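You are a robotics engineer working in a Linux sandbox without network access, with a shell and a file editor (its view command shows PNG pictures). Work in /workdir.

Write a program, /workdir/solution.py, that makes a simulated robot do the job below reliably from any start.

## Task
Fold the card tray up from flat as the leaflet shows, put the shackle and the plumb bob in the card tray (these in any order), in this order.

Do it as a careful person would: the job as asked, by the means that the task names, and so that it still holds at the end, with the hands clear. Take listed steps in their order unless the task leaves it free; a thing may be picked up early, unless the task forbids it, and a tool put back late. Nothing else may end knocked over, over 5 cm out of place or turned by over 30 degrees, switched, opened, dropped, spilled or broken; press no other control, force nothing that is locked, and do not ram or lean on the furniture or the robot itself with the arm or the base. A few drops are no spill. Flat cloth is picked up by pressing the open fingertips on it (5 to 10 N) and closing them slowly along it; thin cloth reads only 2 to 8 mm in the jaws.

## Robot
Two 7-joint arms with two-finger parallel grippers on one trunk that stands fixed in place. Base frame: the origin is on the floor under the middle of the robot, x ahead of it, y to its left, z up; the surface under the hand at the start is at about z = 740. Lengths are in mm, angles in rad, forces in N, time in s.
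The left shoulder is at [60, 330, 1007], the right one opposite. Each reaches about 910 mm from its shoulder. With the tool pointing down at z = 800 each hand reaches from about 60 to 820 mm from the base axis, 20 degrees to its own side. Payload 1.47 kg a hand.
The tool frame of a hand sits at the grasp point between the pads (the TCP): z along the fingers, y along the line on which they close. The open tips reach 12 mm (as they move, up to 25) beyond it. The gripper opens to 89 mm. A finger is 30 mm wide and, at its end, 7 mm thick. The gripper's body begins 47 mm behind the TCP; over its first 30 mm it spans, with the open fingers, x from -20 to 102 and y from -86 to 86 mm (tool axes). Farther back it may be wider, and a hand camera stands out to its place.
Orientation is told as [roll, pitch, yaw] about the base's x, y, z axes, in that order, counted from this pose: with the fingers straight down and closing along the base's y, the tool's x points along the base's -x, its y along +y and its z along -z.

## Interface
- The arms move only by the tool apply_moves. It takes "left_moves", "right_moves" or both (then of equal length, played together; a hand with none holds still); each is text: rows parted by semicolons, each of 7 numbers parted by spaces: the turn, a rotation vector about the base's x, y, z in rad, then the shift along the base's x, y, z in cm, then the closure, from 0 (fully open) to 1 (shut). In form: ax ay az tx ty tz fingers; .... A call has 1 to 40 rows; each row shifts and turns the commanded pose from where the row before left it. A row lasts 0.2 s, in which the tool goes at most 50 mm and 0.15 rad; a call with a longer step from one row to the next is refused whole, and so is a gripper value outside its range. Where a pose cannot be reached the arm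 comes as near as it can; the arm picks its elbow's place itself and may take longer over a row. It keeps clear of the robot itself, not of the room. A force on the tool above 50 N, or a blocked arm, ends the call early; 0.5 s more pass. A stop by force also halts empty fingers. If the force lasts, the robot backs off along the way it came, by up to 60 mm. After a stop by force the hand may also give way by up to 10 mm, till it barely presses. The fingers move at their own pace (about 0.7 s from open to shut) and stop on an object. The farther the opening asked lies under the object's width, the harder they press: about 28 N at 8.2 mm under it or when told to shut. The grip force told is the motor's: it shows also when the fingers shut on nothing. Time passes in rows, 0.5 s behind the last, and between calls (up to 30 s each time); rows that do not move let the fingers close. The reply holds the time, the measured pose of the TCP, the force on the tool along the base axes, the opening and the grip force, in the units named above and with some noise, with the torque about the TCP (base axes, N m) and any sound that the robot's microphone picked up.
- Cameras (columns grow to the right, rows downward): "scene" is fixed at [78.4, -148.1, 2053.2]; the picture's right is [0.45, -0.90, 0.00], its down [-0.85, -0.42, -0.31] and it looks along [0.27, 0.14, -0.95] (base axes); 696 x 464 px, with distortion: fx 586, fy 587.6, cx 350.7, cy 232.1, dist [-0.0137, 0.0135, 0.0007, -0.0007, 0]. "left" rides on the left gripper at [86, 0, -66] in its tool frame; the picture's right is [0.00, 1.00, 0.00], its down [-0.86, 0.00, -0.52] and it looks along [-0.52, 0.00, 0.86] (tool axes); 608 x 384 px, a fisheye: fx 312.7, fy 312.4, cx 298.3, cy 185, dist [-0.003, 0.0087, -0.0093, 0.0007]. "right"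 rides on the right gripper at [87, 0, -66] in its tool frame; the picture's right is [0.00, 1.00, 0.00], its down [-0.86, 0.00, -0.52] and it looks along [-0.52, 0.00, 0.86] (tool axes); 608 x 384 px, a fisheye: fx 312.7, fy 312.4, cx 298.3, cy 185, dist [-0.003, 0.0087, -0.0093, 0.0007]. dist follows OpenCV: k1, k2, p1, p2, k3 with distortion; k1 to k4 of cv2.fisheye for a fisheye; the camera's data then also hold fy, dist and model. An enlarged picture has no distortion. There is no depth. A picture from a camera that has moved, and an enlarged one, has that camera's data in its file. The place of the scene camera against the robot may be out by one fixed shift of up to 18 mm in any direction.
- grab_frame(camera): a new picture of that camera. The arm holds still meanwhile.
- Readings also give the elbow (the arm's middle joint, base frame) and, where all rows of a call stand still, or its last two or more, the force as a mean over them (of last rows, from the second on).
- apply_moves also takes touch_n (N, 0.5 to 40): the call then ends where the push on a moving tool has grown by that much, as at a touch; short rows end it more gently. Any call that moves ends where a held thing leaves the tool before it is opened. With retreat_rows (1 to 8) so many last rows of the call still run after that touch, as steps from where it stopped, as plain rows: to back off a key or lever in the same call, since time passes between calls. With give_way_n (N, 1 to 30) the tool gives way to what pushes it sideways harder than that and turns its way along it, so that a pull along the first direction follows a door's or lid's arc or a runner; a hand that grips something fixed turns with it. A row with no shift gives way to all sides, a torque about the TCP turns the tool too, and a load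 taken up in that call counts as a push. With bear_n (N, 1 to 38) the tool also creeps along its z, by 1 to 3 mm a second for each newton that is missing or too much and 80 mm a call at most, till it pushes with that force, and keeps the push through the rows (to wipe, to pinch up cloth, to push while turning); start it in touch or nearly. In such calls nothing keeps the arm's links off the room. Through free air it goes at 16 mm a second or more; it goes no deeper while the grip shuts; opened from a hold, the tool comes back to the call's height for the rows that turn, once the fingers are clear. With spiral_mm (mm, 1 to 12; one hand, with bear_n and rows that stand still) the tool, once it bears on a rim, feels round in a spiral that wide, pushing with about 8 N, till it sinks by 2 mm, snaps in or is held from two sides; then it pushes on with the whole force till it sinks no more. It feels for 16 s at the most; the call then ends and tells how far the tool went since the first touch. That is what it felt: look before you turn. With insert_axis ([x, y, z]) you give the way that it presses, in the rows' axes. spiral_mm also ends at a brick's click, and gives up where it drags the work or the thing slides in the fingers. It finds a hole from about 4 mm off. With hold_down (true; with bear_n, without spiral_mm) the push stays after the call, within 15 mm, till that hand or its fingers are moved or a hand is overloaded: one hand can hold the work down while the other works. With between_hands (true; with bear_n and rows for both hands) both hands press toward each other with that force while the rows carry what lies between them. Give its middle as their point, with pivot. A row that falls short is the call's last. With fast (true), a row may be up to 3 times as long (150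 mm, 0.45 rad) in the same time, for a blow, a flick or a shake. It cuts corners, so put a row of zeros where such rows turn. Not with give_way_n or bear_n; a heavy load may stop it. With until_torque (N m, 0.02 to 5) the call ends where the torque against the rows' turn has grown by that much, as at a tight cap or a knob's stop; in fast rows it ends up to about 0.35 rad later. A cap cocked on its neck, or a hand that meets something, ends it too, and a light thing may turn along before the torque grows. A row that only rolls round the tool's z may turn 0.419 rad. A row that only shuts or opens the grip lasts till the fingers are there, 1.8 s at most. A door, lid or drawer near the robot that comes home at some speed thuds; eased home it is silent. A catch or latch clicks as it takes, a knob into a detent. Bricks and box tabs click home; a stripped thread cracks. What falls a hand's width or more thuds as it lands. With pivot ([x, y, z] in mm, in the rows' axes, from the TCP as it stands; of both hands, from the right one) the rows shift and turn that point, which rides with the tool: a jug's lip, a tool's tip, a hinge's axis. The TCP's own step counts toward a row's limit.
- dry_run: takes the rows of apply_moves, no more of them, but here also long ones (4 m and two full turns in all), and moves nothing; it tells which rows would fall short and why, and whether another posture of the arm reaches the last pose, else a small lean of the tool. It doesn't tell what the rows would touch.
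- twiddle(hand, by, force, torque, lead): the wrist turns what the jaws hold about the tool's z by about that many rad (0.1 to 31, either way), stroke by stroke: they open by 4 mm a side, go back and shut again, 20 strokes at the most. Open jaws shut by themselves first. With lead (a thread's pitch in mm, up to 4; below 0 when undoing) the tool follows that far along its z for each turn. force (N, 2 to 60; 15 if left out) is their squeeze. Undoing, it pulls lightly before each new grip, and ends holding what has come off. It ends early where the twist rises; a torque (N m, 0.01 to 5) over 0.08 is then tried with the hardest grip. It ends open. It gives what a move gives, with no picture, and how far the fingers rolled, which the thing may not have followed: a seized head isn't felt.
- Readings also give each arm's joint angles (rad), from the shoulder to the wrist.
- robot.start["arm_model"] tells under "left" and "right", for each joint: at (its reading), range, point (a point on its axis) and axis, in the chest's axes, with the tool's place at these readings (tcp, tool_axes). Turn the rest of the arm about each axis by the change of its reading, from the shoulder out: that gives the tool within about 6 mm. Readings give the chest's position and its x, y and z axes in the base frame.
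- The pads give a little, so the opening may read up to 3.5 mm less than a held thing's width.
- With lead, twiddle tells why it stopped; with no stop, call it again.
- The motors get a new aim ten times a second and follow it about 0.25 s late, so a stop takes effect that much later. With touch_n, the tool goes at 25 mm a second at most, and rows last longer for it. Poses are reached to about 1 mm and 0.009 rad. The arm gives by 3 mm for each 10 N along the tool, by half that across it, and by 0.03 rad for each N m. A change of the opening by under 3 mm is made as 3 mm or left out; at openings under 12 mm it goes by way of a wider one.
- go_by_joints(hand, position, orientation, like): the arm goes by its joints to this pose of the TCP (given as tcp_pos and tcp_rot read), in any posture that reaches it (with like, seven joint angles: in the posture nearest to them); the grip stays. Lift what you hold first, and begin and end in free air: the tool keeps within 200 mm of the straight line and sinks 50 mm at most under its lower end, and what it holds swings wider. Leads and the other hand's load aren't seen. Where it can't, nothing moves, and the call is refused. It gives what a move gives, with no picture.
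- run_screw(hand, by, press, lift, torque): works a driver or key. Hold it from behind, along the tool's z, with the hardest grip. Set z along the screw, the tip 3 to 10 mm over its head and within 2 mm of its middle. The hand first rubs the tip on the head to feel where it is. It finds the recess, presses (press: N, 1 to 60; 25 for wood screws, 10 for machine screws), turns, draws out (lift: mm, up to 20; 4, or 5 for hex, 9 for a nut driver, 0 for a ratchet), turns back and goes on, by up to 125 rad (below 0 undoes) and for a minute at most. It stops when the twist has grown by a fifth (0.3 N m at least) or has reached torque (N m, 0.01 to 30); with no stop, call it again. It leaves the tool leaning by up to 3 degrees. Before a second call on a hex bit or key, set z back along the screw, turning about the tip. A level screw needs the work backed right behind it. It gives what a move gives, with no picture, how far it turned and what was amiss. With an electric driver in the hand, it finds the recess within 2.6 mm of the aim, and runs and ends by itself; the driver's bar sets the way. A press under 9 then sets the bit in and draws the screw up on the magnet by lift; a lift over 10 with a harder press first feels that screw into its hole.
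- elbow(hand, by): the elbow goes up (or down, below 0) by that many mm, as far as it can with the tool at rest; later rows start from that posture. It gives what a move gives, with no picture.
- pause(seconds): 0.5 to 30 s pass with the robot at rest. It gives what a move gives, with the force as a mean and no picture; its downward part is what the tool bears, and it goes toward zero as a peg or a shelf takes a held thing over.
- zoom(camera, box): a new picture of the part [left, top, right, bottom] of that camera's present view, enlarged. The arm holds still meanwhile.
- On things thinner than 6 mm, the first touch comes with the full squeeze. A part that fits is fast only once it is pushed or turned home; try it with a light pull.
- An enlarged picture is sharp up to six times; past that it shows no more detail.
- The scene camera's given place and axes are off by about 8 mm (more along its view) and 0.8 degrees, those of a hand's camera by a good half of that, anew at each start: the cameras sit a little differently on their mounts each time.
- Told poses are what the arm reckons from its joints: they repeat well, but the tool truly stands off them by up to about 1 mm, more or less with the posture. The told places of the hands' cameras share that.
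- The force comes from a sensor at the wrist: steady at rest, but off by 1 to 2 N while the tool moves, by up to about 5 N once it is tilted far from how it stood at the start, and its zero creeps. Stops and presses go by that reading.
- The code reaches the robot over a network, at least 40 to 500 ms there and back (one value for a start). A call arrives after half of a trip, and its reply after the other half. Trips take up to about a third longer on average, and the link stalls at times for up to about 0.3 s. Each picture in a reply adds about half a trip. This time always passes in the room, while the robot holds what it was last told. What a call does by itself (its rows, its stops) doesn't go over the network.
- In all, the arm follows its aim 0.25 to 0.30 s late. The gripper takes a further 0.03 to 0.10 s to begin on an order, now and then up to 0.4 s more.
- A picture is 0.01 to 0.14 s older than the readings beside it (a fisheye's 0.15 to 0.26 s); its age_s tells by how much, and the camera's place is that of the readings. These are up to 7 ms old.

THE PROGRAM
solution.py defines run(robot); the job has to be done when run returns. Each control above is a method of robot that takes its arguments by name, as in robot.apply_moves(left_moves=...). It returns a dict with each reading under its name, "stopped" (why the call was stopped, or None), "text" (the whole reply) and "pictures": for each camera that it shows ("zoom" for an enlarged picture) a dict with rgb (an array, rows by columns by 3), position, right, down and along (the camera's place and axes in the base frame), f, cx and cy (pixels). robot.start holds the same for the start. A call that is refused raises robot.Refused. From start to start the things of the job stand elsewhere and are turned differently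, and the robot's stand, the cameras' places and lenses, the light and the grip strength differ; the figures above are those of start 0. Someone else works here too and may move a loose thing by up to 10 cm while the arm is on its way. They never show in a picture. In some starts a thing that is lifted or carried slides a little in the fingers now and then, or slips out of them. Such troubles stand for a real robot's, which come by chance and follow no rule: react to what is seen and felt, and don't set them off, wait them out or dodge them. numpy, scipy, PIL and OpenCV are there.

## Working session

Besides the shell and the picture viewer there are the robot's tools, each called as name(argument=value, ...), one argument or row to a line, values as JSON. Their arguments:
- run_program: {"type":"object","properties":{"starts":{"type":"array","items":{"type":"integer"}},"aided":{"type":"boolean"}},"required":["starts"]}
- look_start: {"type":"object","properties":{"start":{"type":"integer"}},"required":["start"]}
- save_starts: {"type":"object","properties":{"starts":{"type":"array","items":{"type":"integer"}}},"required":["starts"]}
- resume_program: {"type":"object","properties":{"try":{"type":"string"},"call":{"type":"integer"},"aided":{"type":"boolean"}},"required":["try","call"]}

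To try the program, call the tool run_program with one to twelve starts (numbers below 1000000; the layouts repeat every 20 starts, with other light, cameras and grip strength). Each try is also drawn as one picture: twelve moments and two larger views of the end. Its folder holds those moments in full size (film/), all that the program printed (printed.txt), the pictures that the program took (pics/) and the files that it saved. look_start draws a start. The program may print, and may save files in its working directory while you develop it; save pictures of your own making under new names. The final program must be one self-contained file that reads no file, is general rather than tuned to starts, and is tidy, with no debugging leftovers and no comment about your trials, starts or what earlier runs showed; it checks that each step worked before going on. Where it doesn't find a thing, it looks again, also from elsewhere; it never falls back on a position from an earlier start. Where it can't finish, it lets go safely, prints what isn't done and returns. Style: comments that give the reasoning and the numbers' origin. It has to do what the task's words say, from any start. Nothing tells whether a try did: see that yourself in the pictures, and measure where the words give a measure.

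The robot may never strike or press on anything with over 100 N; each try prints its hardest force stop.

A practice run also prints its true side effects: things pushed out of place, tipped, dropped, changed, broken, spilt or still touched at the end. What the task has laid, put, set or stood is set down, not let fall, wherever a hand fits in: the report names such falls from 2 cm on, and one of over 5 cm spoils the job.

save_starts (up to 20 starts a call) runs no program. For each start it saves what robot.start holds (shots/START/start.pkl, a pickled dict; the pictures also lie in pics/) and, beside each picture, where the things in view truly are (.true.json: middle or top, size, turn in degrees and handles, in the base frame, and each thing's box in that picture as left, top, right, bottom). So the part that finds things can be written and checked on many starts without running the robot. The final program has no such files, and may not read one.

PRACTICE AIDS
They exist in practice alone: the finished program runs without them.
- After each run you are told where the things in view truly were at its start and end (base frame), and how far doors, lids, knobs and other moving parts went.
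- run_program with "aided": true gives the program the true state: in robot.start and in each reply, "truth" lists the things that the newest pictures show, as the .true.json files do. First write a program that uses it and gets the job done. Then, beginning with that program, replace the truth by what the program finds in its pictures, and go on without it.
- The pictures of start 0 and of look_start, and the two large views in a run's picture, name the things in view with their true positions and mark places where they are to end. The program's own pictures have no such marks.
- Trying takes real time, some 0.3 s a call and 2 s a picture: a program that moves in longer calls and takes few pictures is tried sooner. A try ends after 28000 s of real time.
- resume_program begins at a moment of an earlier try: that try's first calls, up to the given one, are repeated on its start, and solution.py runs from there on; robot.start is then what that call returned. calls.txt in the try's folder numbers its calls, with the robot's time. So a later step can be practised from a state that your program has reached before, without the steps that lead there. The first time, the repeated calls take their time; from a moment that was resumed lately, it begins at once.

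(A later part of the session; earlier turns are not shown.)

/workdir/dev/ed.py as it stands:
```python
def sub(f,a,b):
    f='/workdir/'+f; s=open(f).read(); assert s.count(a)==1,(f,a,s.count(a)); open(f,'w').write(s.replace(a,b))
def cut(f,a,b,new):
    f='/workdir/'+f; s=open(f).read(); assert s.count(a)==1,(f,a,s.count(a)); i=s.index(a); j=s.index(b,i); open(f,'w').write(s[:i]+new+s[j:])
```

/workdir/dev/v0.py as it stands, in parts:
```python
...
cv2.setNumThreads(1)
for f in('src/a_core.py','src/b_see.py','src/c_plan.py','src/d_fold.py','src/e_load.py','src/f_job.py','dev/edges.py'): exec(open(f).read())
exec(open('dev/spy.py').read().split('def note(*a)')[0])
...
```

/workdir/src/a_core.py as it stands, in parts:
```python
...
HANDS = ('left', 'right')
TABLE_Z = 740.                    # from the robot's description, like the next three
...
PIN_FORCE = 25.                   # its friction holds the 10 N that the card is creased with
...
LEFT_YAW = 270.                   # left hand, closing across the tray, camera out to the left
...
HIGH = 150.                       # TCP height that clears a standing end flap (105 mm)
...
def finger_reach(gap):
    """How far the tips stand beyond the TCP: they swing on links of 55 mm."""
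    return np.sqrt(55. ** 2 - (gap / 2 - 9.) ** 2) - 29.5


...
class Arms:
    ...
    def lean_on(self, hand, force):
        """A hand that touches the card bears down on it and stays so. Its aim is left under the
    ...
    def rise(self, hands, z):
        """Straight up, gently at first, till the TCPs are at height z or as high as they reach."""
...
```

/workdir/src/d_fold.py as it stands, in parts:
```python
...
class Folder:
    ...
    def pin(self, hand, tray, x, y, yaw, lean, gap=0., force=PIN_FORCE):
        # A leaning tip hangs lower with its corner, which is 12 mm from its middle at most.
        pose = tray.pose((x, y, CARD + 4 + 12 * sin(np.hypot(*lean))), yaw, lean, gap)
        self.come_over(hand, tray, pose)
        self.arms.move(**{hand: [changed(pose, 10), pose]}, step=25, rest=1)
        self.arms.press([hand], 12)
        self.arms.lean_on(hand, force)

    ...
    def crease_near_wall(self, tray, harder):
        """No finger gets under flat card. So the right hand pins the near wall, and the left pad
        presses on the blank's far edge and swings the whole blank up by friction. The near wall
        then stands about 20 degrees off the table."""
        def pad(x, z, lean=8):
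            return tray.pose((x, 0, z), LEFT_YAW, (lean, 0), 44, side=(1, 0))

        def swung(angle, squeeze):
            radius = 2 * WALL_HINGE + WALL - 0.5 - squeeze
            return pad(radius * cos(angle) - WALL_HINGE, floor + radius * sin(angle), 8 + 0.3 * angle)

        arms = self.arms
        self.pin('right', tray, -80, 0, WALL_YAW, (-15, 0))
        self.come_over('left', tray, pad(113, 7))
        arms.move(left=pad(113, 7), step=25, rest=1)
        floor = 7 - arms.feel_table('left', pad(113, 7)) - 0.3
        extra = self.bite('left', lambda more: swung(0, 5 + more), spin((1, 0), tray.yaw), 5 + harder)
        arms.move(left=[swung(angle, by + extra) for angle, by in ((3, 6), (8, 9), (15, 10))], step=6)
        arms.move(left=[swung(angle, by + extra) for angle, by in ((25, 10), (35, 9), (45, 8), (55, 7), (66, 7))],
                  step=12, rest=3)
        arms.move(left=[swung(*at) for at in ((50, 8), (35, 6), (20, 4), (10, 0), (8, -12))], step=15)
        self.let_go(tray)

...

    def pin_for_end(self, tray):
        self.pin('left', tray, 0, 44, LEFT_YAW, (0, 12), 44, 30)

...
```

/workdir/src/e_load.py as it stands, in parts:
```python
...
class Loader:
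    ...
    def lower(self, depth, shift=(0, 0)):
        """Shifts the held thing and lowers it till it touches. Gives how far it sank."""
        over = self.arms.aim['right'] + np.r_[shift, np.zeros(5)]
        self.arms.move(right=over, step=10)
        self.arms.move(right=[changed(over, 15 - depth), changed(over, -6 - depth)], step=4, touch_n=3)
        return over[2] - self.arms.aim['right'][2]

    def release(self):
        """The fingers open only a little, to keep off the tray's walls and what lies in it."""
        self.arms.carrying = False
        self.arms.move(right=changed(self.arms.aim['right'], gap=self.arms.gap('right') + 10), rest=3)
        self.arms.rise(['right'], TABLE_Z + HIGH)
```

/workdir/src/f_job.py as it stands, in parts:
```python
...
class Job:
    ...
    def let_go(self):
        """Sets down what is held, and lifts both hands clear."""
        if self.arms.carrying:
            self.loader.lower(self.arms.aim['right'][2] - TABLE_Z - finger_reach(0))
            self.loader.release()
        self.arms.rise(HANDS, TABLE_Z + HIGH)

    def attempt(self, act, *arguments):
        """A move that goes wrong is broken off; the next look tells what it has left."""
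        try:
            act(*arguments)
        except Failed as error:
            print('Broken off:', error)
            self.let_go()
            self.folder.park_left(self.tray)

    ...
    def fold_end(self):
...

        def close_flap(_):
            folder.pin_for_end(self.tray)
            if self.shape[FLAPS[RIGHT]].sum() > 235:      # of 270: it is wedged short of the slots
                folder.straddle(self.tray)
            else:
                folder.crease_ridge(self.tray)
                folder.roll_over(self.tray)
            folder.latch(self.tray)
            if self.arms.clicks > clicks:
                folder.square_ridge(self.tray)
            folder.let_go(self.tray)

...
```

resume_program(
  try="052_start123",
  call=361,
  aided=true,
)

```text
start 123: the program ran to its end; ended at 742 s after 8 calls; force stops 0; side effects: card tray is still touched; card tray left roll is still touched; card tray left inner is still touched; picture: runs/054_start123/film.png
truly, at the start (base frame, mm): card tray middle [572.0, 41.0, 741.0], turned -109.0 degrees; shackle middle [612.0, -278.0, 759.0], turned 88.0 degrees; card tray inside top [576.0, 40.0, 743.0], turned -109.0 degrees; plumb bob middle [721.0, -282.0, 761.0], turned 168.0 degrees; card tray front wall middle [496.0, 68.0, 741.0], turned to -0.0 degrees (shut 90.0, open 0.0); card tray left front ear middle [534.0, 171.0, 741.0], turned to -0.0 degrees (shut 90.0, open 0.0); card tray right front ear middle [461.0, -36.0, 741.0], turned to -0.0 degrees (shut 90.0, open 0.0); card tray left outer wall middle [609.0, 147.0, 741.0], turned to 0.0 degrees (shut 90.0, open 0.0); card tray left wall top middle [618.0, 173.0, 741.0], turned to -0.0 degrees (shut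 90.0, open 0.0); card tray right outer wall middle [534.0, -65.0, 741.0], turned to 0.0 degrees (shut 90.0, open 0.0); card tray left inner wall middle [627.0, 198.0, 741.0], turned to -0.0 degrees (shut 90.0, open 0.0); card tray right wall top middle [525.0, -91.0, 741.0], turned to -0.0 degrees (shut 90.0, open 0.0); card tray back wall middle [648.0, 14.0, 741.0], turned to -0.0 degrees (shut 90.0, open 0.0); card tray right inner wall middle [516.0, -116.0, 741.0], turned to -0.0 degrees (shut 90.0, open 0.0); card tray left back ear middle [683.0, 118.0, 741.0], turned to 0.0 degrees (shut 90.0, open 0.0); card tray right back ear middle [610.0, -89.0, 741.0], turned to -0.0 degrees (shut 90.0, open 0.0)
truly, at the end (base frame, mm): card tray middle [473.0, 141.0, 741.0], turned 94.0 degrees; shackle middle [612.0, -278.0, 759.0], turned 88.0 degrees; card tray inside top [469.0, 141.0, 743.0], turned 94.0 degrees; plumb bob middle [721.0, -282.0, 761.0], turned 168.0 degrees; card tray left wall top middle [479.0, 57.0, 791.0], turned to 63.5 degrees (shut 90.0, open 0.0); card tray right inner wall middle [468.0, 222.0, 766.0], turned to 87.3 degrees (shut 90.0, open 0.0); card tray left inner wall middle [477.0, 83.0, 793.0], turned to 23.3 degrees (shut 90.0, open 0.0); card tray right outer wall middle [467.0, 229.0, 766.0], turned to 89.4 degrees (shut 90.0, open 0.0); card tray right wall top middle [468.0, 226.0, 789.0], turned to 91.9 degrees (shut 90.0, open 0.0); card tray right back ear middle [435.0, 224.0, 765.0], turned to 89.5 degrees (shut 90.0, open 0.0); card tray right front ear middle [500.0, 228.0, 765.0], turned to 89.5 degrees (shut 90.0, open 0.0); card tray left outer wall middle [479.0, 53.0, 766.0], turned to 91.0 degrees (shut 90.0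, open 0.0); card tray left front ear middle [512.0, 63.0, 765.0], turned to 100.9 degrees (shut 90.0, open 0.0); card tray left back ear middle [446.0, 59.0, 765.0], turned to 100.8 degrees (shut 90.0, open 0.0); card tray back wall middle [416.0, 137.0, 766.0], turned to 88.9 degrees (shut 90.0, open 0.0); card tray front wall middle [530.0, 145.0, 766.0], turned to 88.6 degrees (shut 90.0, open 0.0)
truly, parts that move: card tray front wall turns from 90 (shut) to 0 (open) degrees: -0 at the start, -0 to 160.2 on the way, 88.6 at the end; card tray left front ear turns from 90 (shut) to 0 (open) degrees: -0 at the start, -77.7 to 157.6 on the way, 100.9 at the end; card tray right front ear turns from 90 (shut) to 0 (open) degrees: -0 at the start, -77.7 to 159.4 on the way, 89.5 at the end; card tray left outer wall turns from 90 (shut) to 0 (open) degrees: 0 at the start, -0.1 to 91 on the way, 91 at the end; card tray left wall top turns from 90 (shut) to 0 (open) degrees: -0 at the start, -0 to 63.5 on the way, 63.5 at the end; card tray right outer wall turns from 90 (shut) to 0 (open) degrees: 0 at the start, -0.1 to 90.8 on the way, 89.4 at the end; card tray left inner wall turns from 90 (shut) to 0 (open) degrees: -0 at the start, -0 to 47.3 on the way, 23.3 at the end; card tray right wall top turns from 90 (shut) to 0 (open) degrees: -0 at the start, -0 to 98.3 on the way, 91.9 at the end
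a [473. 141.   4.] E 89,89 F 83,16,23 f 1,-2,0 L -2,-1,27 46.3 [469.2, 189.1, 767.9]
(88, 57, 24) [473. 141.   4.] E 89,89 F 86,16,23 f 0,-2,0 L -2,-1,27 46.3 [469.2, 189.1, 767.9]
(84, 57, 22) [473. 141.   4.] E 90,90 F 90,16,23 f -0,-2,2 L -2,-1,27 46.3 [469.2, 189.2, 767.9]
(81, 55, 18) [473. 141.   4.] E 90,90 F 91,21,23 f 1,-4,3 L -2,-1,27 46.3 [469.2, 189.2, 767.9]
(79, 52, 14) [473. 141.   4.] E 90,90 F 91,29,23 f -2,-7,7 L -1,-1,27 46.3 [469.2, 189.2, 767.9]
(77, 50, 10) [473. 141.   4.] E 93,93 F 91,36,23 f -3,-9,9 L -1,-1,27 46.3 [469.2, 189.2, 767.9]
(76, 47, 6) [473. 141.   4.] E 101,100 F 91,54,23 f -3,-8,11 L -1,-1,26 46.3 [469.2, 189.2, 767.9]
(76, 45, 4) [473. 141.   4.] E 101,101 F 91,63,23 f -3,-8,12 L -1,-1,27 46.3 [469.2, 189.3, 767.9]
end [473. 141.   4.] E 101,101 F 91,63,23 f -3,-8,12 L -1,-1,27 46.3 [469.2, 189.3, 767.9]
```

```bash
cd /workdir; cat > /tmp/e.py <<'E'
exec(open('dev/ed.py').read())
f='src/d_fold.py'
sub(f,'''    def pin_for_end(self, tray):
        self.pin('left', tray, 0, 44, LEFT_YAW, (0, 12), 44, 30)''','''    def pin_for_end(self, tray, force=30.):
        """The left hand pins the floor with two spread fingers, so that the tray can't turn."""
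        self.pin('left', tray, 0, 44, LEFT_YAW, (0, 12), 44, force)''')
f='src/f_job.py'
sub(f,'''        def close_flap(_):
            folder.pin_for_end(self.tray)''','''        def close_flap(_):
            folder.pin_for_end(self.tray, PIN_FORCE)''')
cut(f,'''        if self.arms.carrying:
            self.loader.lower(''','''    def attempt(''','''        arms = self.arms
        if arms.carrying:
            self.loader.lower(arms.aim['right'][2] - TABLE_Z - finger_reach(0))
            self.loader.release()
        if arms.leaning:          # the pin stays till the other hand is clear of the springy card
            with contextlib.suppress(Failed):
                arms.lean_on(arms.leaning, 15)
                arms.rise(set(HANDS) - {arms.leaning}, TABLE_Z + HIGH)
        arms.rise(HANDS, TABLE_Z + HIGH)

''')
E
python /tmp/e.py; ./mkd
```

```text
(no output)
```

run_program(
  starts=[140,141,142,144,146,147],
)

```text
start 140: the program ran to its end; ended at 886 s after 443 calls; force stops 0; side effects: none; picture: runs/055_start140/film.png
truly, at the start (base frame, mm): card tray middle [467.0, 109.0, 741.0], turned 45.0 degrees; shackle middle [475.0, -165.0, 759.0], turned -52.0 degrees; card tray inside top [465.0, 112.0, 743.0], turned 45.0 degrees; plumb bob middle [388.0, -231.0, 761.0], turned 27.0 degrees; card tray right back ear middle [489.0, 242.0, 741.0], turned to -0.0 degrees (shut 90.0, open 0.0); card tray right outer wall middle [547.0, 188.0, 741.0], turned to 0.0 degrees (shut 90.0, open 0.0); card tray right wall top middle [566.0, 208.0, 741.0], turned to -0.0 degrees (shut 90.0, open 0.0); card tray back wall middle [410.0, 166.0, 741.0], turned to -0.0 degrees (shut 90.0, open 0.0); card tray right inner wall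 middle [585.0, 227.0, 741.0], turned to -0.0 degrees (shut 90.0, open 0.0); card tray right front ear middle [601.0, 130.0, 741.0], turned to -0.0 degrees (shut 90.0, open 0.0); card tray front wall middle [524.0, 52.0, 741.0], turned to -0.0 degrees (shut 90.0, open 0.0); goods board middle [432.0, -198.0, 744.0], turned -53.0 degrees; leaflet middle [762.0, 264.0, 873.0], turned -85.0 degrees; card tray left back ear middle [334.0, 88.0, 741.0], turned to 0.0 degrees (shut 90.0, open 0.0); card tray left outer wall middle [388.0, 30.0, 741.0], turned to 0.0 degrees (shut 90.0, open 0.0); card tray left wall top middle [368.0, 10.0, 741.0], turned to -0.0 degrees (shut 90.0, open 0.0)
truly, at the end (base frame, mm): card tray middle [442.0, 163.0, 741.0], turned -86.0 degrees; shackle middle [446.0, 139.0, 752.0], turned -85.0 degrees; card tray inside top [446.0, 164.0, 743.0], turned -86.0 degrees; plumb bob middle [442.0, 203.0, 755.0], turned 5.0 degrees; card tray right wall top middle [449.0, 78.0, 789.0], turned to 92.4 degrees (shut 90.0, open 0.0); card tray right back ear middle [481.0, 81.0, 764.0], turned to 89.5 degrees (shut 90.0, open 0.0); card tray right outer wall middle [449.0, 75.0, 766.0], turned to 89.4 degrees (shut 90.0, open 0.0); card tray right inner wall middle [449.0, 82.0, 766.0], turned to 86.7 degrees (shut 90.0, open 0.0); card tray right front ear middle [417.0, 76.0, 764.0], turned to 89.5 degrees (shut 90.0, open 0.0); card tray back wall middle [499.0, 168.0, 766.0], turned to 89.4 degrees (shut 90.0, open 0.0); card tray front wall middle [386.0, 159.0, 766.0], turned to 89.4 degrees (shut 90.0, open 0.0); card tray left wall top middle [436.0, 248.0, 789.0], turned to 91.1 degrees (shut 90.0, open 0.0); card tray left inner wall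 middle [436.0, 244.0, 766.0], turned to 88.1 degrees (shut 90.0, open 0.0); card tray left back ear middle [468.0, 251.0, 764.0], turned to 89.5 degrees (shut 90.0, open 0.0); card tray left outer wall middle [436.0, 252.0, 766.0], turned to 89.4 degrees (shut 90.0, open 0.0); card tray left front ear middle [404.0, 246.0, 764.0], turned to 89.5 degrees (shut 90.0, open 0.0)
truly, parts that move: card tray right back ear turns from 90 (shut) to 0 (open) degrees: -0 at the start, -77.3 to 156.5 on the way, 89.5 at the end; card tray right outer wall turns from 90 (shut) to 0 (open) degrees: 0 at the start, -0.1 to 90.8 on the way, 89.4 at the end; card tray right wall top turns from 90 (shut) to 0 (open) degrees: -0 at the start, -0.1 to 98.6 on the way, 92.4 at the end; card tray back wall turns from 90 (shut) to 0 (open) degrees: -0 at the start, -0 to 160 on the way, 89.4 at the end; card tray right inner wall turns from 90 (shut) to 0 (open) degrees: -0 at the start, -0 to 110 on the way, 86.7 at the end; card tray right front ear turns from 90 (shut) to 0 (open) degrees: -0 at the start, -76.1 to 157.5 on the way, 89.5 at the end; card tray front wall turns from 90 (shut) to 0 (open) degrees: -0 at the start, -0 to 159.9 on the way, 89.4 at the end; card tray left back ear turns from 90 (shut) to 0 (open) degrees: 0 at the start, -77.3 to 158.7 on the way, 89.5 at the end

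start 141: the program ran to its end; ended at 787 s after 419 calls; force stops 0; side effects: none; picture: runs/055_start141/film.png
truly, at the start (base frame, mm): card tray middle [533.0, 151.0, 741.0], turned 149.0 degrees; shackle middle [468.0, -139.0, 759.0], turned 2.0 degrees; card tray inside top [531.0, 148.0, 743.0], turned 149.0 degrees; plumb bob middle [472.0, -248.0, 761.0], turned 82.0 degrees; card tray right back ear middle [398.0, 139.0, 741.0], turned to -0.0 degrees (shut 90.0, open 0.0); card tray right outer wall middle [436.0, 209.0, 741.0], turned to 0.0 degrees (shut 90.0, open 0.0); card tray right wall top middle [413.0, 223.0, 741.0], turned to -0.0 degrees (shut 90.0, open 0.0); card tray right inner wall middle [390.0, 237.0, 741.0], turned to -0.0 degrees (shut 90.0, open 0.0); card tray back wall middle [492.0, 82.0, 741.0], turned to -0.0 degrees (shut 90.0, open 0.0); card tray right front ear middle [480.0, 275.0, 741.0], turned to -0.0 degrees (shut 90.0, open 0.0); card tray front wall middle [574.0, 220.0, 741.0], turned to -0.0 degrees (shut 90.0, open 0.0); goods board middle [470.0, -193.0, 744.0], turned 2.0 degrees; card tray left back ear middle [586.0, 27.0, 741.0], turned to 0.0 degrees (shut 90.0, open 0.0); card tray left outer wall middle [630.0, 93.0, 741.0], turned to 0.0 degrees (shut 90.0, open 0.0); card tray left front ear middle [668.0, 163.0, 741.0], turned to -0.0 degrees (shut 90.0, open 0.0); card tray left wall top middle [653.0, 79.0, 741.0], turned to -0.0 degrees (shut 90.0, open 0.0)
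truly, at the end (base frame, mm): card tray middle [441.0, 154.0, 741.0], turned -86.0 degrees; shackle middle [443.0, 130.0, 752.0], turned -85.0 degrees; card tray inside top [445.0, 154.0, 743.0], turned -86.0 degrees; plumb bob middle [436.0, 193.0, 755.0], turned 4.0 degrees; card tray right wall top middle [447.0, 69.0, 789.0], turned to 92.4 degrees (shut 90.0, open 0.0); card tray right back ear middle [479.0, 72.0, 764.0], turned to 89.5 degrees (shut 90.0, open 0.0); card tray right outer wall middle [447.0, 66.0, 766.0], turned to 89.4 degrees (shut 90.0, open 0.0); card tray right inner wall middle [446.0, 73.0, 766.0], turned to 86.7 degrees (shut 90.0, open 0.0); card tray right front ear middle [415.0, 67.0, 764.0], turned to 89.5 degrees (shut 90.0, open 0.0); card tray back wall middle [497.0, 158.0, 766.0], turned to 89.4 degrees (shut 90.0, open 0.0); card tray front wall middle [384.0, 150.0, 766.0], turned to 89.4 degrees (shut 90.0, open 0.0); card tray left wall top middle [434.0, 239.0, 789.0], turned to 91.7 degrees (shut 90.0, open 0.0); card tray left inner wall middle [435.0, 235.0, 766.0], turned to 87.4 degrees (shut 90.0, open 0.0); card tray left back ear middle [466.0, 241.0, 764.0], turned to 89.5 degrees (shut 90.0, open 0.0); card tray left outer wall middle [434.0, 242.0, 766.0], turned to 89.4 degrees (shut 90.0, open 0.0); card tray left front ear middle [402.0, 237.0, 764.0], turned to 89.5 degrees (shut 90.0, open 0.0)
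truly, parts that move: card tray right back ear turns from 90 (shut) to 0 (open) degrees: -0 at the start, -76.6 to 156.9 on the way, 89.5 at the end; card tray right outer wall turns from 90 (shut) to 0 (open) degrees: 0 at the start, -0.1 to 91.4 on the way, 89.4 at the end; card tray right wall top turns from 90 (shut) to 0 (open) degrees: -0 at the start, -0 to 98.8 on the way, 92.4 at the end; card tray right inner wall turns from 90 (shut) to 0 (open) degrees: -0 at the start, -0 to 108.2 on the way, 86.7 at the end; card tray back wall turns from 90 (shut) to 0 (open) degrees: -0 at the start, -0 to 160.1 on the way, 89.4 at the end; card tray right front ear turns from 90 (shut) to 0 (open) degrees: -0 at the start, -75.8 to 156.3 on the way, 89.5 at the end; card tray front wall turns from 90 (shut) to 0 (open) degrees: -0 at the start, -0.2 to 159.8 on the way, 89.4 at the end; card tray left back ear turns from 90 (shut) to 0 (open) degrees: 0 at the start, -76.6 to 157.5 on the way, 89.5 at the end

start 142: the program ran to its end; ended at 933 s after 452 calls; force stops 2, the hardest at 50 N; side effects: none; picture: runs/055_start142/film.png
truly, at the start (base frame, mm): card tray middle [471.0, 99.0, 741.0], turned 80.0 degrees; shackle middle [415.0, -228.0, 759.0], turned -38.0 degrees; card tray inside top [467.0, 99.0, 743.0], turned 80.0 degrees; plumb bob middle [348.0, -315.0, 761.0], turned 42.0 degrees; card tray back wall middle [391.0, 113.0, 741.0], turned to -0.0 degrees (shut 90.0, open 0.0); card tray front wall middle [550.0, 84.0, 741.0], turned to -0.0 degrees (shut 90.0, open 0.0); card tray right outer wall middle [491.0, 209.0, 741.0], turned to 0.0 degrees (shut 90.0, open 0.0); card tray left outer wall middle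 [451.0, -12.0, 741.0], turned to 0.0 degrees (shut 90.0, open 0.0); card tray right back ear middle [413.0, 221.0, 741.0], turned to -0.0 degrees (shut 90.0, open 0.0); card tray left back ear middle [373.0, 5.0, 741.0], turned to 0.0 degrees (shut 90.0, open 0.0); card tray right wall top middle [496.0, 236.0, 741.0], turned to -0.0 degrees (shut 90.0, open 0.0); card tray left wall top middle [446.0, -39.0, 741.0], turned to -0.0 degrees (shut 90.0, open 0.0); card tray right front ear middle [568.0, 192.0, 741.0], turned to -0.0 degrees (shut 90.0, open 0.0); card tray left front ear middle [529.0, -23.0, 741.0], turned to -0.0 degrees (shut 90.0, open 0.0); goods board middle [382.0, -271.0, 744.0], turned -38.0 degrees; card tray right inner wall middle [501.0, 263.0, 741.0], turned to -0.0 degrees (shut 90.0, open 0.0)
truly, at the end (base frame, mm): card tray middle [428.0, 160.0, 741.0], turned -86.0 degrees; shackle middle [429.0, 136.0, 752.0], turned -85.0 degrees; card tray inside top [432.0, 160.0, 743.0], turned -86.0 degrees; plumb bob middle [424.0, 198.0, 755.0], turned 4.0 degrees; card tray right wall top middle [434.0, 75.0, 789.0], turned to 92.5 degrees (shut 90.0, open 0.0); card tray right back ear middle [466.0, 77.0, 764.0], turned to 89.5 degrees (shut 90.0, open 0.0); card tray right outer wall middle [434.0, 72.0, 766.0], turned to 89.4 degrees (shut 90.0, open 0.0); card tray right inner wall middle [434.0, 79.0, 766.0], turned to 86.7 degrees (shut 90.0, open 0.0); card tray right front ear middle [402.0, 73.0, 764.0], turned to 89.5 degrees (shut 90.0, open 0.0); card tray back wall middle [484.0, 164.0, 766.0], turned to 89.4 degrees (shut 90.0, open 0.0); card tray front wall middle [371.0, 156.0, 766.0], turned to 89.4 degrees (shut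 90.0, open 0.0); card tray left wall top middle [422.0, 245.0, 789.0], turned to 90.8 degrees (shut 90.0, open 0.0); card tray left inner wall middle [422.0, 241.0, 766.0], turned to 88.3 degrees (shut 90.0, open 0.0); card tray left back ear middle [454.0, 247.0, 764.0], turned to 89.5 degrees (shut 90.0, open 0.0); card tray left outer wall middle [421.0, 248.0, 766.0], turned to 89.4 degrees (shut 90.0, open 0.0); card tray left front ear middle [390.0, 242.0, 764.0], turned to 89.5 degrees (shut 90.0, open 0.0)
truly, parts that move: card tray back wall turns from 90 (shut) to 0 (open) degrees: -0 at the start, -0 to 160 on the way, 89.4 at the end; card tray front wall turns from 90 (shut) to 0 (open) degrees: -0 at the start, -0 to 160 on the way, 89.4 at the end; card tray right outer wall turns from 90 (shut) to 0 (open) degrees: 0 at the start, -0.1 to 90.9 on the way, 89.4 at the end; card tray left outer wall turns from 90 (shut) to 0 (open) degrees: 0 at the start, -0.1 to 91.3 on the way, 89.4 at the end; card tray right back ear turns from 90 (shut) to 0 (open) degrees: -0 at the start, -76.8 to 156 on the way, 89.5 at the end; card tray left back ear turns from 90 (shut) to 0 (open) degrees: 0 at the start, -76.8 to 159.9 on the way, 89.5 at the end; card tray right wall top turns from 90 (shut) to 0 (open) degrees: -0 at the start, -0 to 98.1 on the way, 92.5 at the end; card tray left wall top turns from 90 (shut) to 0 (open) degrees: -0 at the start, -0 to 98.5 on the way, 90.8 at the end
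Broken off: stopped in row 18 (right hand): the force on the tool passed its limit at 50 N (the readings are from after the stop); the commanded pose is now the measured one
Broken off: stopped in row 19 (left hand): the force on the tool passed its limit at 50 N (the readings are from after the stop); the commanded pose is now the measured one

start 144: the program ran to its end; ended at 858 s after 434 calls; force stops 0; side effects: none; picture: runs/055_start144/film.png
truly, at the start (base frame, mm): card tray middle [434.0, 123.0, 741.0], turned 94.0 degrees; shackle middle [490.0, -125.0, 759.0], turned 21.0 degrees; card tray inside top [430.0, 123.0, 743.0], turned 94.0 degrees; plumb bob middle [529.0, -227.0, 761.0], turned 101.0 degrees; card tray right outer wall middle [426.0, 236.0, 741.0], turned to 0.0 degrees (shut 90.0, open 0.0); card tray right wall top middle [424.0, 263.0, 741.0], turned to -0.0 degrees (shut 90.0, open 0.0); card tray right back ear middle [347.0, 227.0, 741.0], turned to -0.0 degrees (shut 90.0, open 0.0); card tray right inner wall middle [422.0, 290.0, 741.0], turned to -0.0 degrees (shut 90.0, open 0.0); goods board middle [509.0, -175.0, 744.0], turned 21.0 degrees; card tray right front ear middle [505.0, 238.0, 741.0], turned to -0.0 degrees (shut 90.0, open 0.0); card tray back wall middle [354.0, 118.0, 741.0], turned to -0.0 degrees (shut 90.0, open 0.0); leaflet middle [653.0, 266.0, 873.0], turned -85.0 degrees; card tray front wall middle [514.0, 129.0, 741.0], turned to -0.0 degrees (shut 90.0, open 0.0); card tray left inner wall middle [446.0, -43.0, 741.0], turned to -0.0 degrees (shut 90.0, open 0.0); card tray left wall top middle [444.0, -16.0, 741.0], turned to -0.0 degrees (shut 90.0, open 0.0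); card tray left outer wall middle [442.0, 11.0, 741.0], turned to 0.0 degrees (shut 90.0, open 0.0)
truly, at the end (base frame, mm): card tray middle [388.0, 149.0, 741.0], turned -89.0 degrees; shackle middle [387.0, 124.0, 752.0], turned -89.0 degrees; card tray inside top [392.0, 149.0, 743.0], turned -89.0 degrees; plumb bob middle [387.0, 188.0, 755.0], turned 1.0 degrees; card tray right wall top middle [389.0, 64.0, 789.0], turned to 92.4 degrees (shut 90.0, open 0.0); card tray right back ear middle [421.0, 64.0, 764.0], turned to 89.5 degrees (shut 90.0, open 0.0); card tray right outer wall middle [389.0, 60.0, 766.0], turned to 89.4 degrees (shut 90.0, open 0.0); card tray right inner wall middle [389.0, 67.0, 766.0], turned to 86.8 degrees (shut 90.0, open 0.0); card tray right front ear middle [357.0, 63.0, 764.0], turned to 89.5 degrees (shut 90.0, open 0.0); card tray back wall middle [445.0, 149.0, 766.0], turned to 89.4 degrees (shut 90.0, open 0.0); card tray front wall middle [331.0, 148.0, 766.0], turned to 89.4 degrees (shut 90.0, open 0.0); card tray left wall top middle [387.0, 234.0, 789.0], turned to 90.8 degrees (shut 90.0, open 0.0); card tray left inner wall middle [387.0, 230.0, 766.0], turned to 88.3 degrees (shut 90.0, open 0.0); card tray left back ear middle [419.0, 234.0, 764.0], turned to 89.5 degrees (shut 90.0, open 0.0); card tray left outer wall middle [387.0, 237.0, 766.0], turned to 89.4 degrees (shut 90.0, open 0.0); card tray left front ear middle [355.0, 233.0, 764.0], turned to 89.5 degrees (shut 90.0, open 0.0)
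truly, parts that move: card tray right outer wall turns from 90 (shut) to 0 (open) degrees: 0 at the start, -0.1 to 91.2 on the way, 89.4 at the end; card tray right wall top turns from 90 (shut) to 0 (open) degrees: -0 at the start, -0 to 98.3 on the way, 92.4 at the end; card tray right back ear turns from 90 (shut) to 0 (open) degrees: -0 at the start, -76.9 to 156.4 on the way, 89.5 at the end; card tray right inner wall turns from 90 (shut) to 0 (open) degrees: -0 at the start, -0 to 109.6 on the way, 86.8 at the end; card tray right front ear turns from 90 (shut) to 0 (open) degrees: -0 at the start, -76 to 157.4 on the way, 89.5 at the end; card tray back wall turns from 90 (shut) to 0 (open) degrees: -0 at the start, -0 to 160 on the way, 89.4 at the end; card tray front wall turns from 90 (shut) to 0 (open) degrees: -0 at the start, -0 to 159.9 on the way, 89.4 at the end; card tray left inner wall turns from 90 (shut) to 0 (open) degrees: -0 at the start, -0 to 110 on the way, 88.3 at the end

start 146: the program ran to its end; ended at 758 s after 424 calls; force stops 0; side effects: none; picture: runs/055_start146/film.png
truly, at the start (base frame, mm): card tray middle [354.0, -24.0, 741.0], turned -109.0 degrees; shackle middle [364.0, -342.0, 759.0], turned 132.0 degrees; card tray inside top [358.0, -26.0, 743.0], turned -109.0 degrees; plumb bob middle [444.0, -268.0, 761.0], turned -148.0 degrees; card tray left back ear middle [464.0, 54.0, 741.0], turned to 0.0 degrees (shut 90.0, open 0.0); card tray back wall middle [431.0, -50.0, 741.0], turned to -0.0 degrees (shut 90.0, open 0.0); goods board middle [404.0, -305.0, 744.0], turned 132.0 degrees; card tray left outer wall middle [390.0, 82.0, 741.0], turned to 0.0 degrees (shut 90.0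, open 0.0); leaflet middle [691.0, 62.0, 873.0], turned -105.0 degrees; card tray left wall top middle [399.0, 108.0, 741.0], turned to -0.0 degrees (shut 90.0, open 0.0); card tray left inner wall middle [407.0, 134.0, 741.0], turned to -0.0 degrees (shut 90.0, open 0.0); card tray left front ear middle [314.0, 104.0, 741.0], turned to -0.0 degrees (shut 90.0, open 0.0); card tray right back ear middle [395.0, -153.0, 741.0], turned to -0.0 degrees (shut 90.0, open 0.0); card tray front wall middle [278.0, 1.0, 741.0], turned to -0.0 degrees (shut 90.0, open 0.0); card tray right outer wall middle [318.0, -131.0, 741.0], turned to 0.0 degrees (shut 90.0, open 0.0); card tray right wall top middle [310.0, -157.0, 741.0], turned to -0.0 degrees (shut 90.0, open 0.0)
truly, at the end (base frame, mm): card tray middle [400.0, 168.0, 741.0], turned 89.0 degrees; shackle middle [404.0, 194.0, 752.0], turned 89.0 degrees; card tray inside top [396.0, 168.0, 743.0], turned 89.0 degrees; plumb bob middle [404.0, 131.0, 755.0], turned 179.0 degrees; card tray left wall top middle [399.0, 82.0, 789.0], turned to 92.5 degrees (shut 90.0, open 0.0); card tray left front ear middle [431.0, 82.0, 764.0], turned to 89.5 degrees (shut 90.0, open 0.0); card tray left outer wall middle [399.0, 79.0, 766.0], turned to 89.4 degrees (shut 90.0, open 0.0); card tray left inner wall middle [399.0, 86.0, 766.0], turned to 86.6 degrees (shut 90.0, open 0.0); card tray left back ear middle [366.0, 83.0, 764.0], turned to 89.5 degrees (shut 90.0, open 0.0); card tray front wall middle [457.0, 167.0, 766.0], turned to 89.4 degrees (shut 90.0, open 0.0); card tray back wall middle [343.0, 169.0, 766.0], turned to 89.4 degrees (shut 90.0, open 0.0); card tray right wall top middle [402.0, 253.0, 789.0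], turned to 92.2 degrees (shut 90.0, open 0.0); card tray right inner wall middle [402.0, 249.0, 766.0], turned to 87.0 degrees (shut 90.0, open 0.0); card tray right front ear middle [434.0, 252.0, 764.0], turned to 89.5 degrees (shut 90.0, open 0.0); card tray right outer wall middle [402.0, 256.0, 766.0], turned to 89.4 degrees (shut 90.0, open 0.0); card tray right back ear middle [369.0, 253.0, 764.0], turned to 89.5 degrees (shut 90.0, open 0.0)
truly, parts that move: card tray left back ear turns from 90 (shut) to 0 (open) degrees: 0 at the start, -76.5 to 155.7 on the way, 89.5 at the end; card tray back wall turns from 90 (shut) to 0 (open) degrees: -0 at the start, -0 to 159.8 on the way, 89.4 at the end; card tray left outer wall turns from 90 (shut) to 0 (open) degrees: 0 at the start, -0.1 to 91.1 on the way, 89.4 at the end; card tray left wall top turns from 90 (shut) to 0 (open) degrees: -0 at the start, -0 to 98.5 on the way, 92.5 at the end; card tray left inner wall turns from 90 (shut) to 0 (open) degrees: -0 at the start, -0 to 103.2 on the way, 86.6 at the end; card tray left front ear turns from 90 (shut) to 0 (open) degrees: -0 at the start, -77.3 to 157.3 on the way, 89.5 at the end; card tray right back ear turns from 90 (shut) to 0 (open) degrees: -0 at the start, -76.5 to 158.6 on the way, 89.5 at the end; card tray front wall turns from 90 (shut) to 0 (open) degrees: -0 at the start, -0 to 160.1 on the way, 89.4 at the end

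start 147: the program ran to its end; ended at 856 s after 421 calls; force stops 0; side effects: none; picture: runs/055_start147/film.png
truly, at the start (base frame, mm): card tray middle [437.0, 122.0, 741.0], turned 173.0 degrees; shackle middle [511.0, -230.0, 759.0], turned -51.0 degrees; card tray inside top [436.0, 118.0, 743.0], turned 173.0 degrees; plumb bob middle [427.0, -299.0, 761.0], turned 29.0 degrees; card tray back wall middle [426.0, 42.0, 741.0], turned to -0.0 degrees (shut 90.0, open 0.0); card tray front wall middle [447.0, 202.0, 741.0], turned to -0.0 degrees (shut 90.0, open 0.0); card tray left outer wall middle [548.0, 108.0, 741.0], turned to 0.0 degrees (shut 90.0, open 0.0); card tray left back ear middle [535.0, 29.0, 741.0], turned to 0.0 degrees (shut 90.0, open 0.0); card tray left wall top middle [575.0, 104.0, 741.0], turned to -0.0 degrees (shut 90.0, open 0.0); card tray right outer wall middle [325.0, 136.0, 741.0], turned to -0.0 degrees (shut 90.0, open 0.0); card tray left front ear middle [555.0, 187.0, 741.0], turned to -0.0 degrees (shut 90.0, open 0.0); card tray right back ear middle [318.0, 57.0, 741.0], turned to -0.0 degrees (shut 90.0, open 0.0); card tray right front ear middle [338.0, 214.0, 741.0], turned to -0.0 degrees (shut 90.0, open 0.0); card tray left inner wall middle [602.0, 101.0, 741.0], turned to -0.0 degrees (shut 90.0, open 0.0); card tray right wall top middle [298.0, 140.0, 741.0], turned to -0.0 degrees (shut 90.0, open 0.0); goods board middle [469.0, -264.0, 744.0], turned -51.0 degrees
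truly, at the end (base frame, mm): card tray middle [443.0, 149.0, 741.0], turned -87.0 degrees; shackle middle [446.0, 124.0, 752.0], turned -86.0 degrees; card tray inside top [447.0, 149.0, 743.0], turned -87.0 degrees; plumb bob middle [441.0, 185.0, 755.0], turned 3.0 degrees; card tray right wall top middle [448.0, 63.0, 789.0], turned to 93.1 degrees (shut 90.0, open 0.0); card tray right back ear middle [480.0, 65.0, 764.0], turned to 89.5 degrees (shut 90.0, open 0.0); card tray right outer wall middle [448.0, 60.0, 766.0], turned to 89.4 degrees (shut 90.0, open 0.0); card tray right inner wall middle [447.0, 67.0, 766.0], turned to 86.1 degrees (shut 90.0, open 0.0); card tray right front ear middle [415.0, 62.0, 764.0], turned to 89.5 degrees (shut 90.0, open 0.0); card tray back wall middle [499.0, 152.0, 766.0], turned to 89.4 degrees (shut 90.0, open 0.0); card tray front wall middle [386.0, 145.0, 766.0], turned to 89.4 degrees (shut 90.0, open 0.0); card tray left wall top middle [438.0, 234.0, 789.0], turned to 91.2 degrees (shut 90.0, open 0.0); card tray left inner wall middle [438.0, 230.0, 766.0], turned to 88.0 degrees (shut 90.0, open 0.0); card tray left back ear middle [470.0, 235.0, 764.0], turned to 89.5 degrees (shut 90.0, open 0.0); card tray left outer wall middle [437.0, 237.0, 766.0], turned to 89.4 degrees (shut 90.0, open 0.0); card tray left front ear middle [405.0, 232.0, 764.0], turned to 89.5 degrees (shut 90.0, open 0.0)
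truly, parts that move: card tray back wall turns from 90 (shut) to 0 (open) degrees: -0 at the start, -0 to 160.2 on the way, 89.4 at the end; card tray front wall turns from 90 (shut) to 0 (open) degrees: -0 at the start, -0 to 159.9 on the way, 89.4 at the end; card tray left outer wall turns from 90 (shut) to 0 (open) degrees: 0 at the start, -0.1 to 91.2 on the way, 89.4 at the end; card tray left back ear turns from 90 (shut) to 0 (open) degrees: 0 at the start, -77.5 to 158.7 on the way, 89.5 at the end; card tray left wall top turns from 90 (shut) to 0 (open) degrees: -0 at the start, -0 to 98.4 on the way, 91.2 at the end; card tray right outer wall turns from 90 (shut) to 0 (open) degrees: -0 at the start, -0.1 to 90.8 on the way, 89.4 at the end; card tray left front ear turns from 90 (shut) to 0 (open) degrees: -0 at the start, -76.3 to 158.6 on the way, 89.5 at the end; card tray right back ear turns from 90 (shut) to 0 (open) degrees: -0 at the start, -77.5 to 155.8 on the way, 89.5 at the end
```

```bash
cd /workdir; ls; wc -l src/*.py; cat mk mkd; ls runs | tail -20
```

```text
__pycache__
dev
mk
mkd
mont
pics
runs
shots
solution.py
src
start0
v
  288 src/a_core.py
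  366 src/b_see.py
  108 src/c_plan.py
  283 src/d_fold.py
   83 src/e_load.py
  260 src/f_job.py
 1388 total
#!/bin/bash
cd /workdir; cat "$@" > solution.py; python3 -m py_compile solution.py
#!/bin/bash
cd /workdir; ./mk src/a_core.py src/b_see.py src/c_plan.py src/d_fold.py src/e_load.py src/f_job.py dev/spy.py dev/edges.py "$@"
051_start107
052_start121
052_start123
052_start125
052_start131
052_start132
052_start136
053_start121
053_start125
053_start126
053_start127
053_start132
053_start136
054_start123
055_start140
055_start141
055_start142
055_start144
055_start146
055_start147
```

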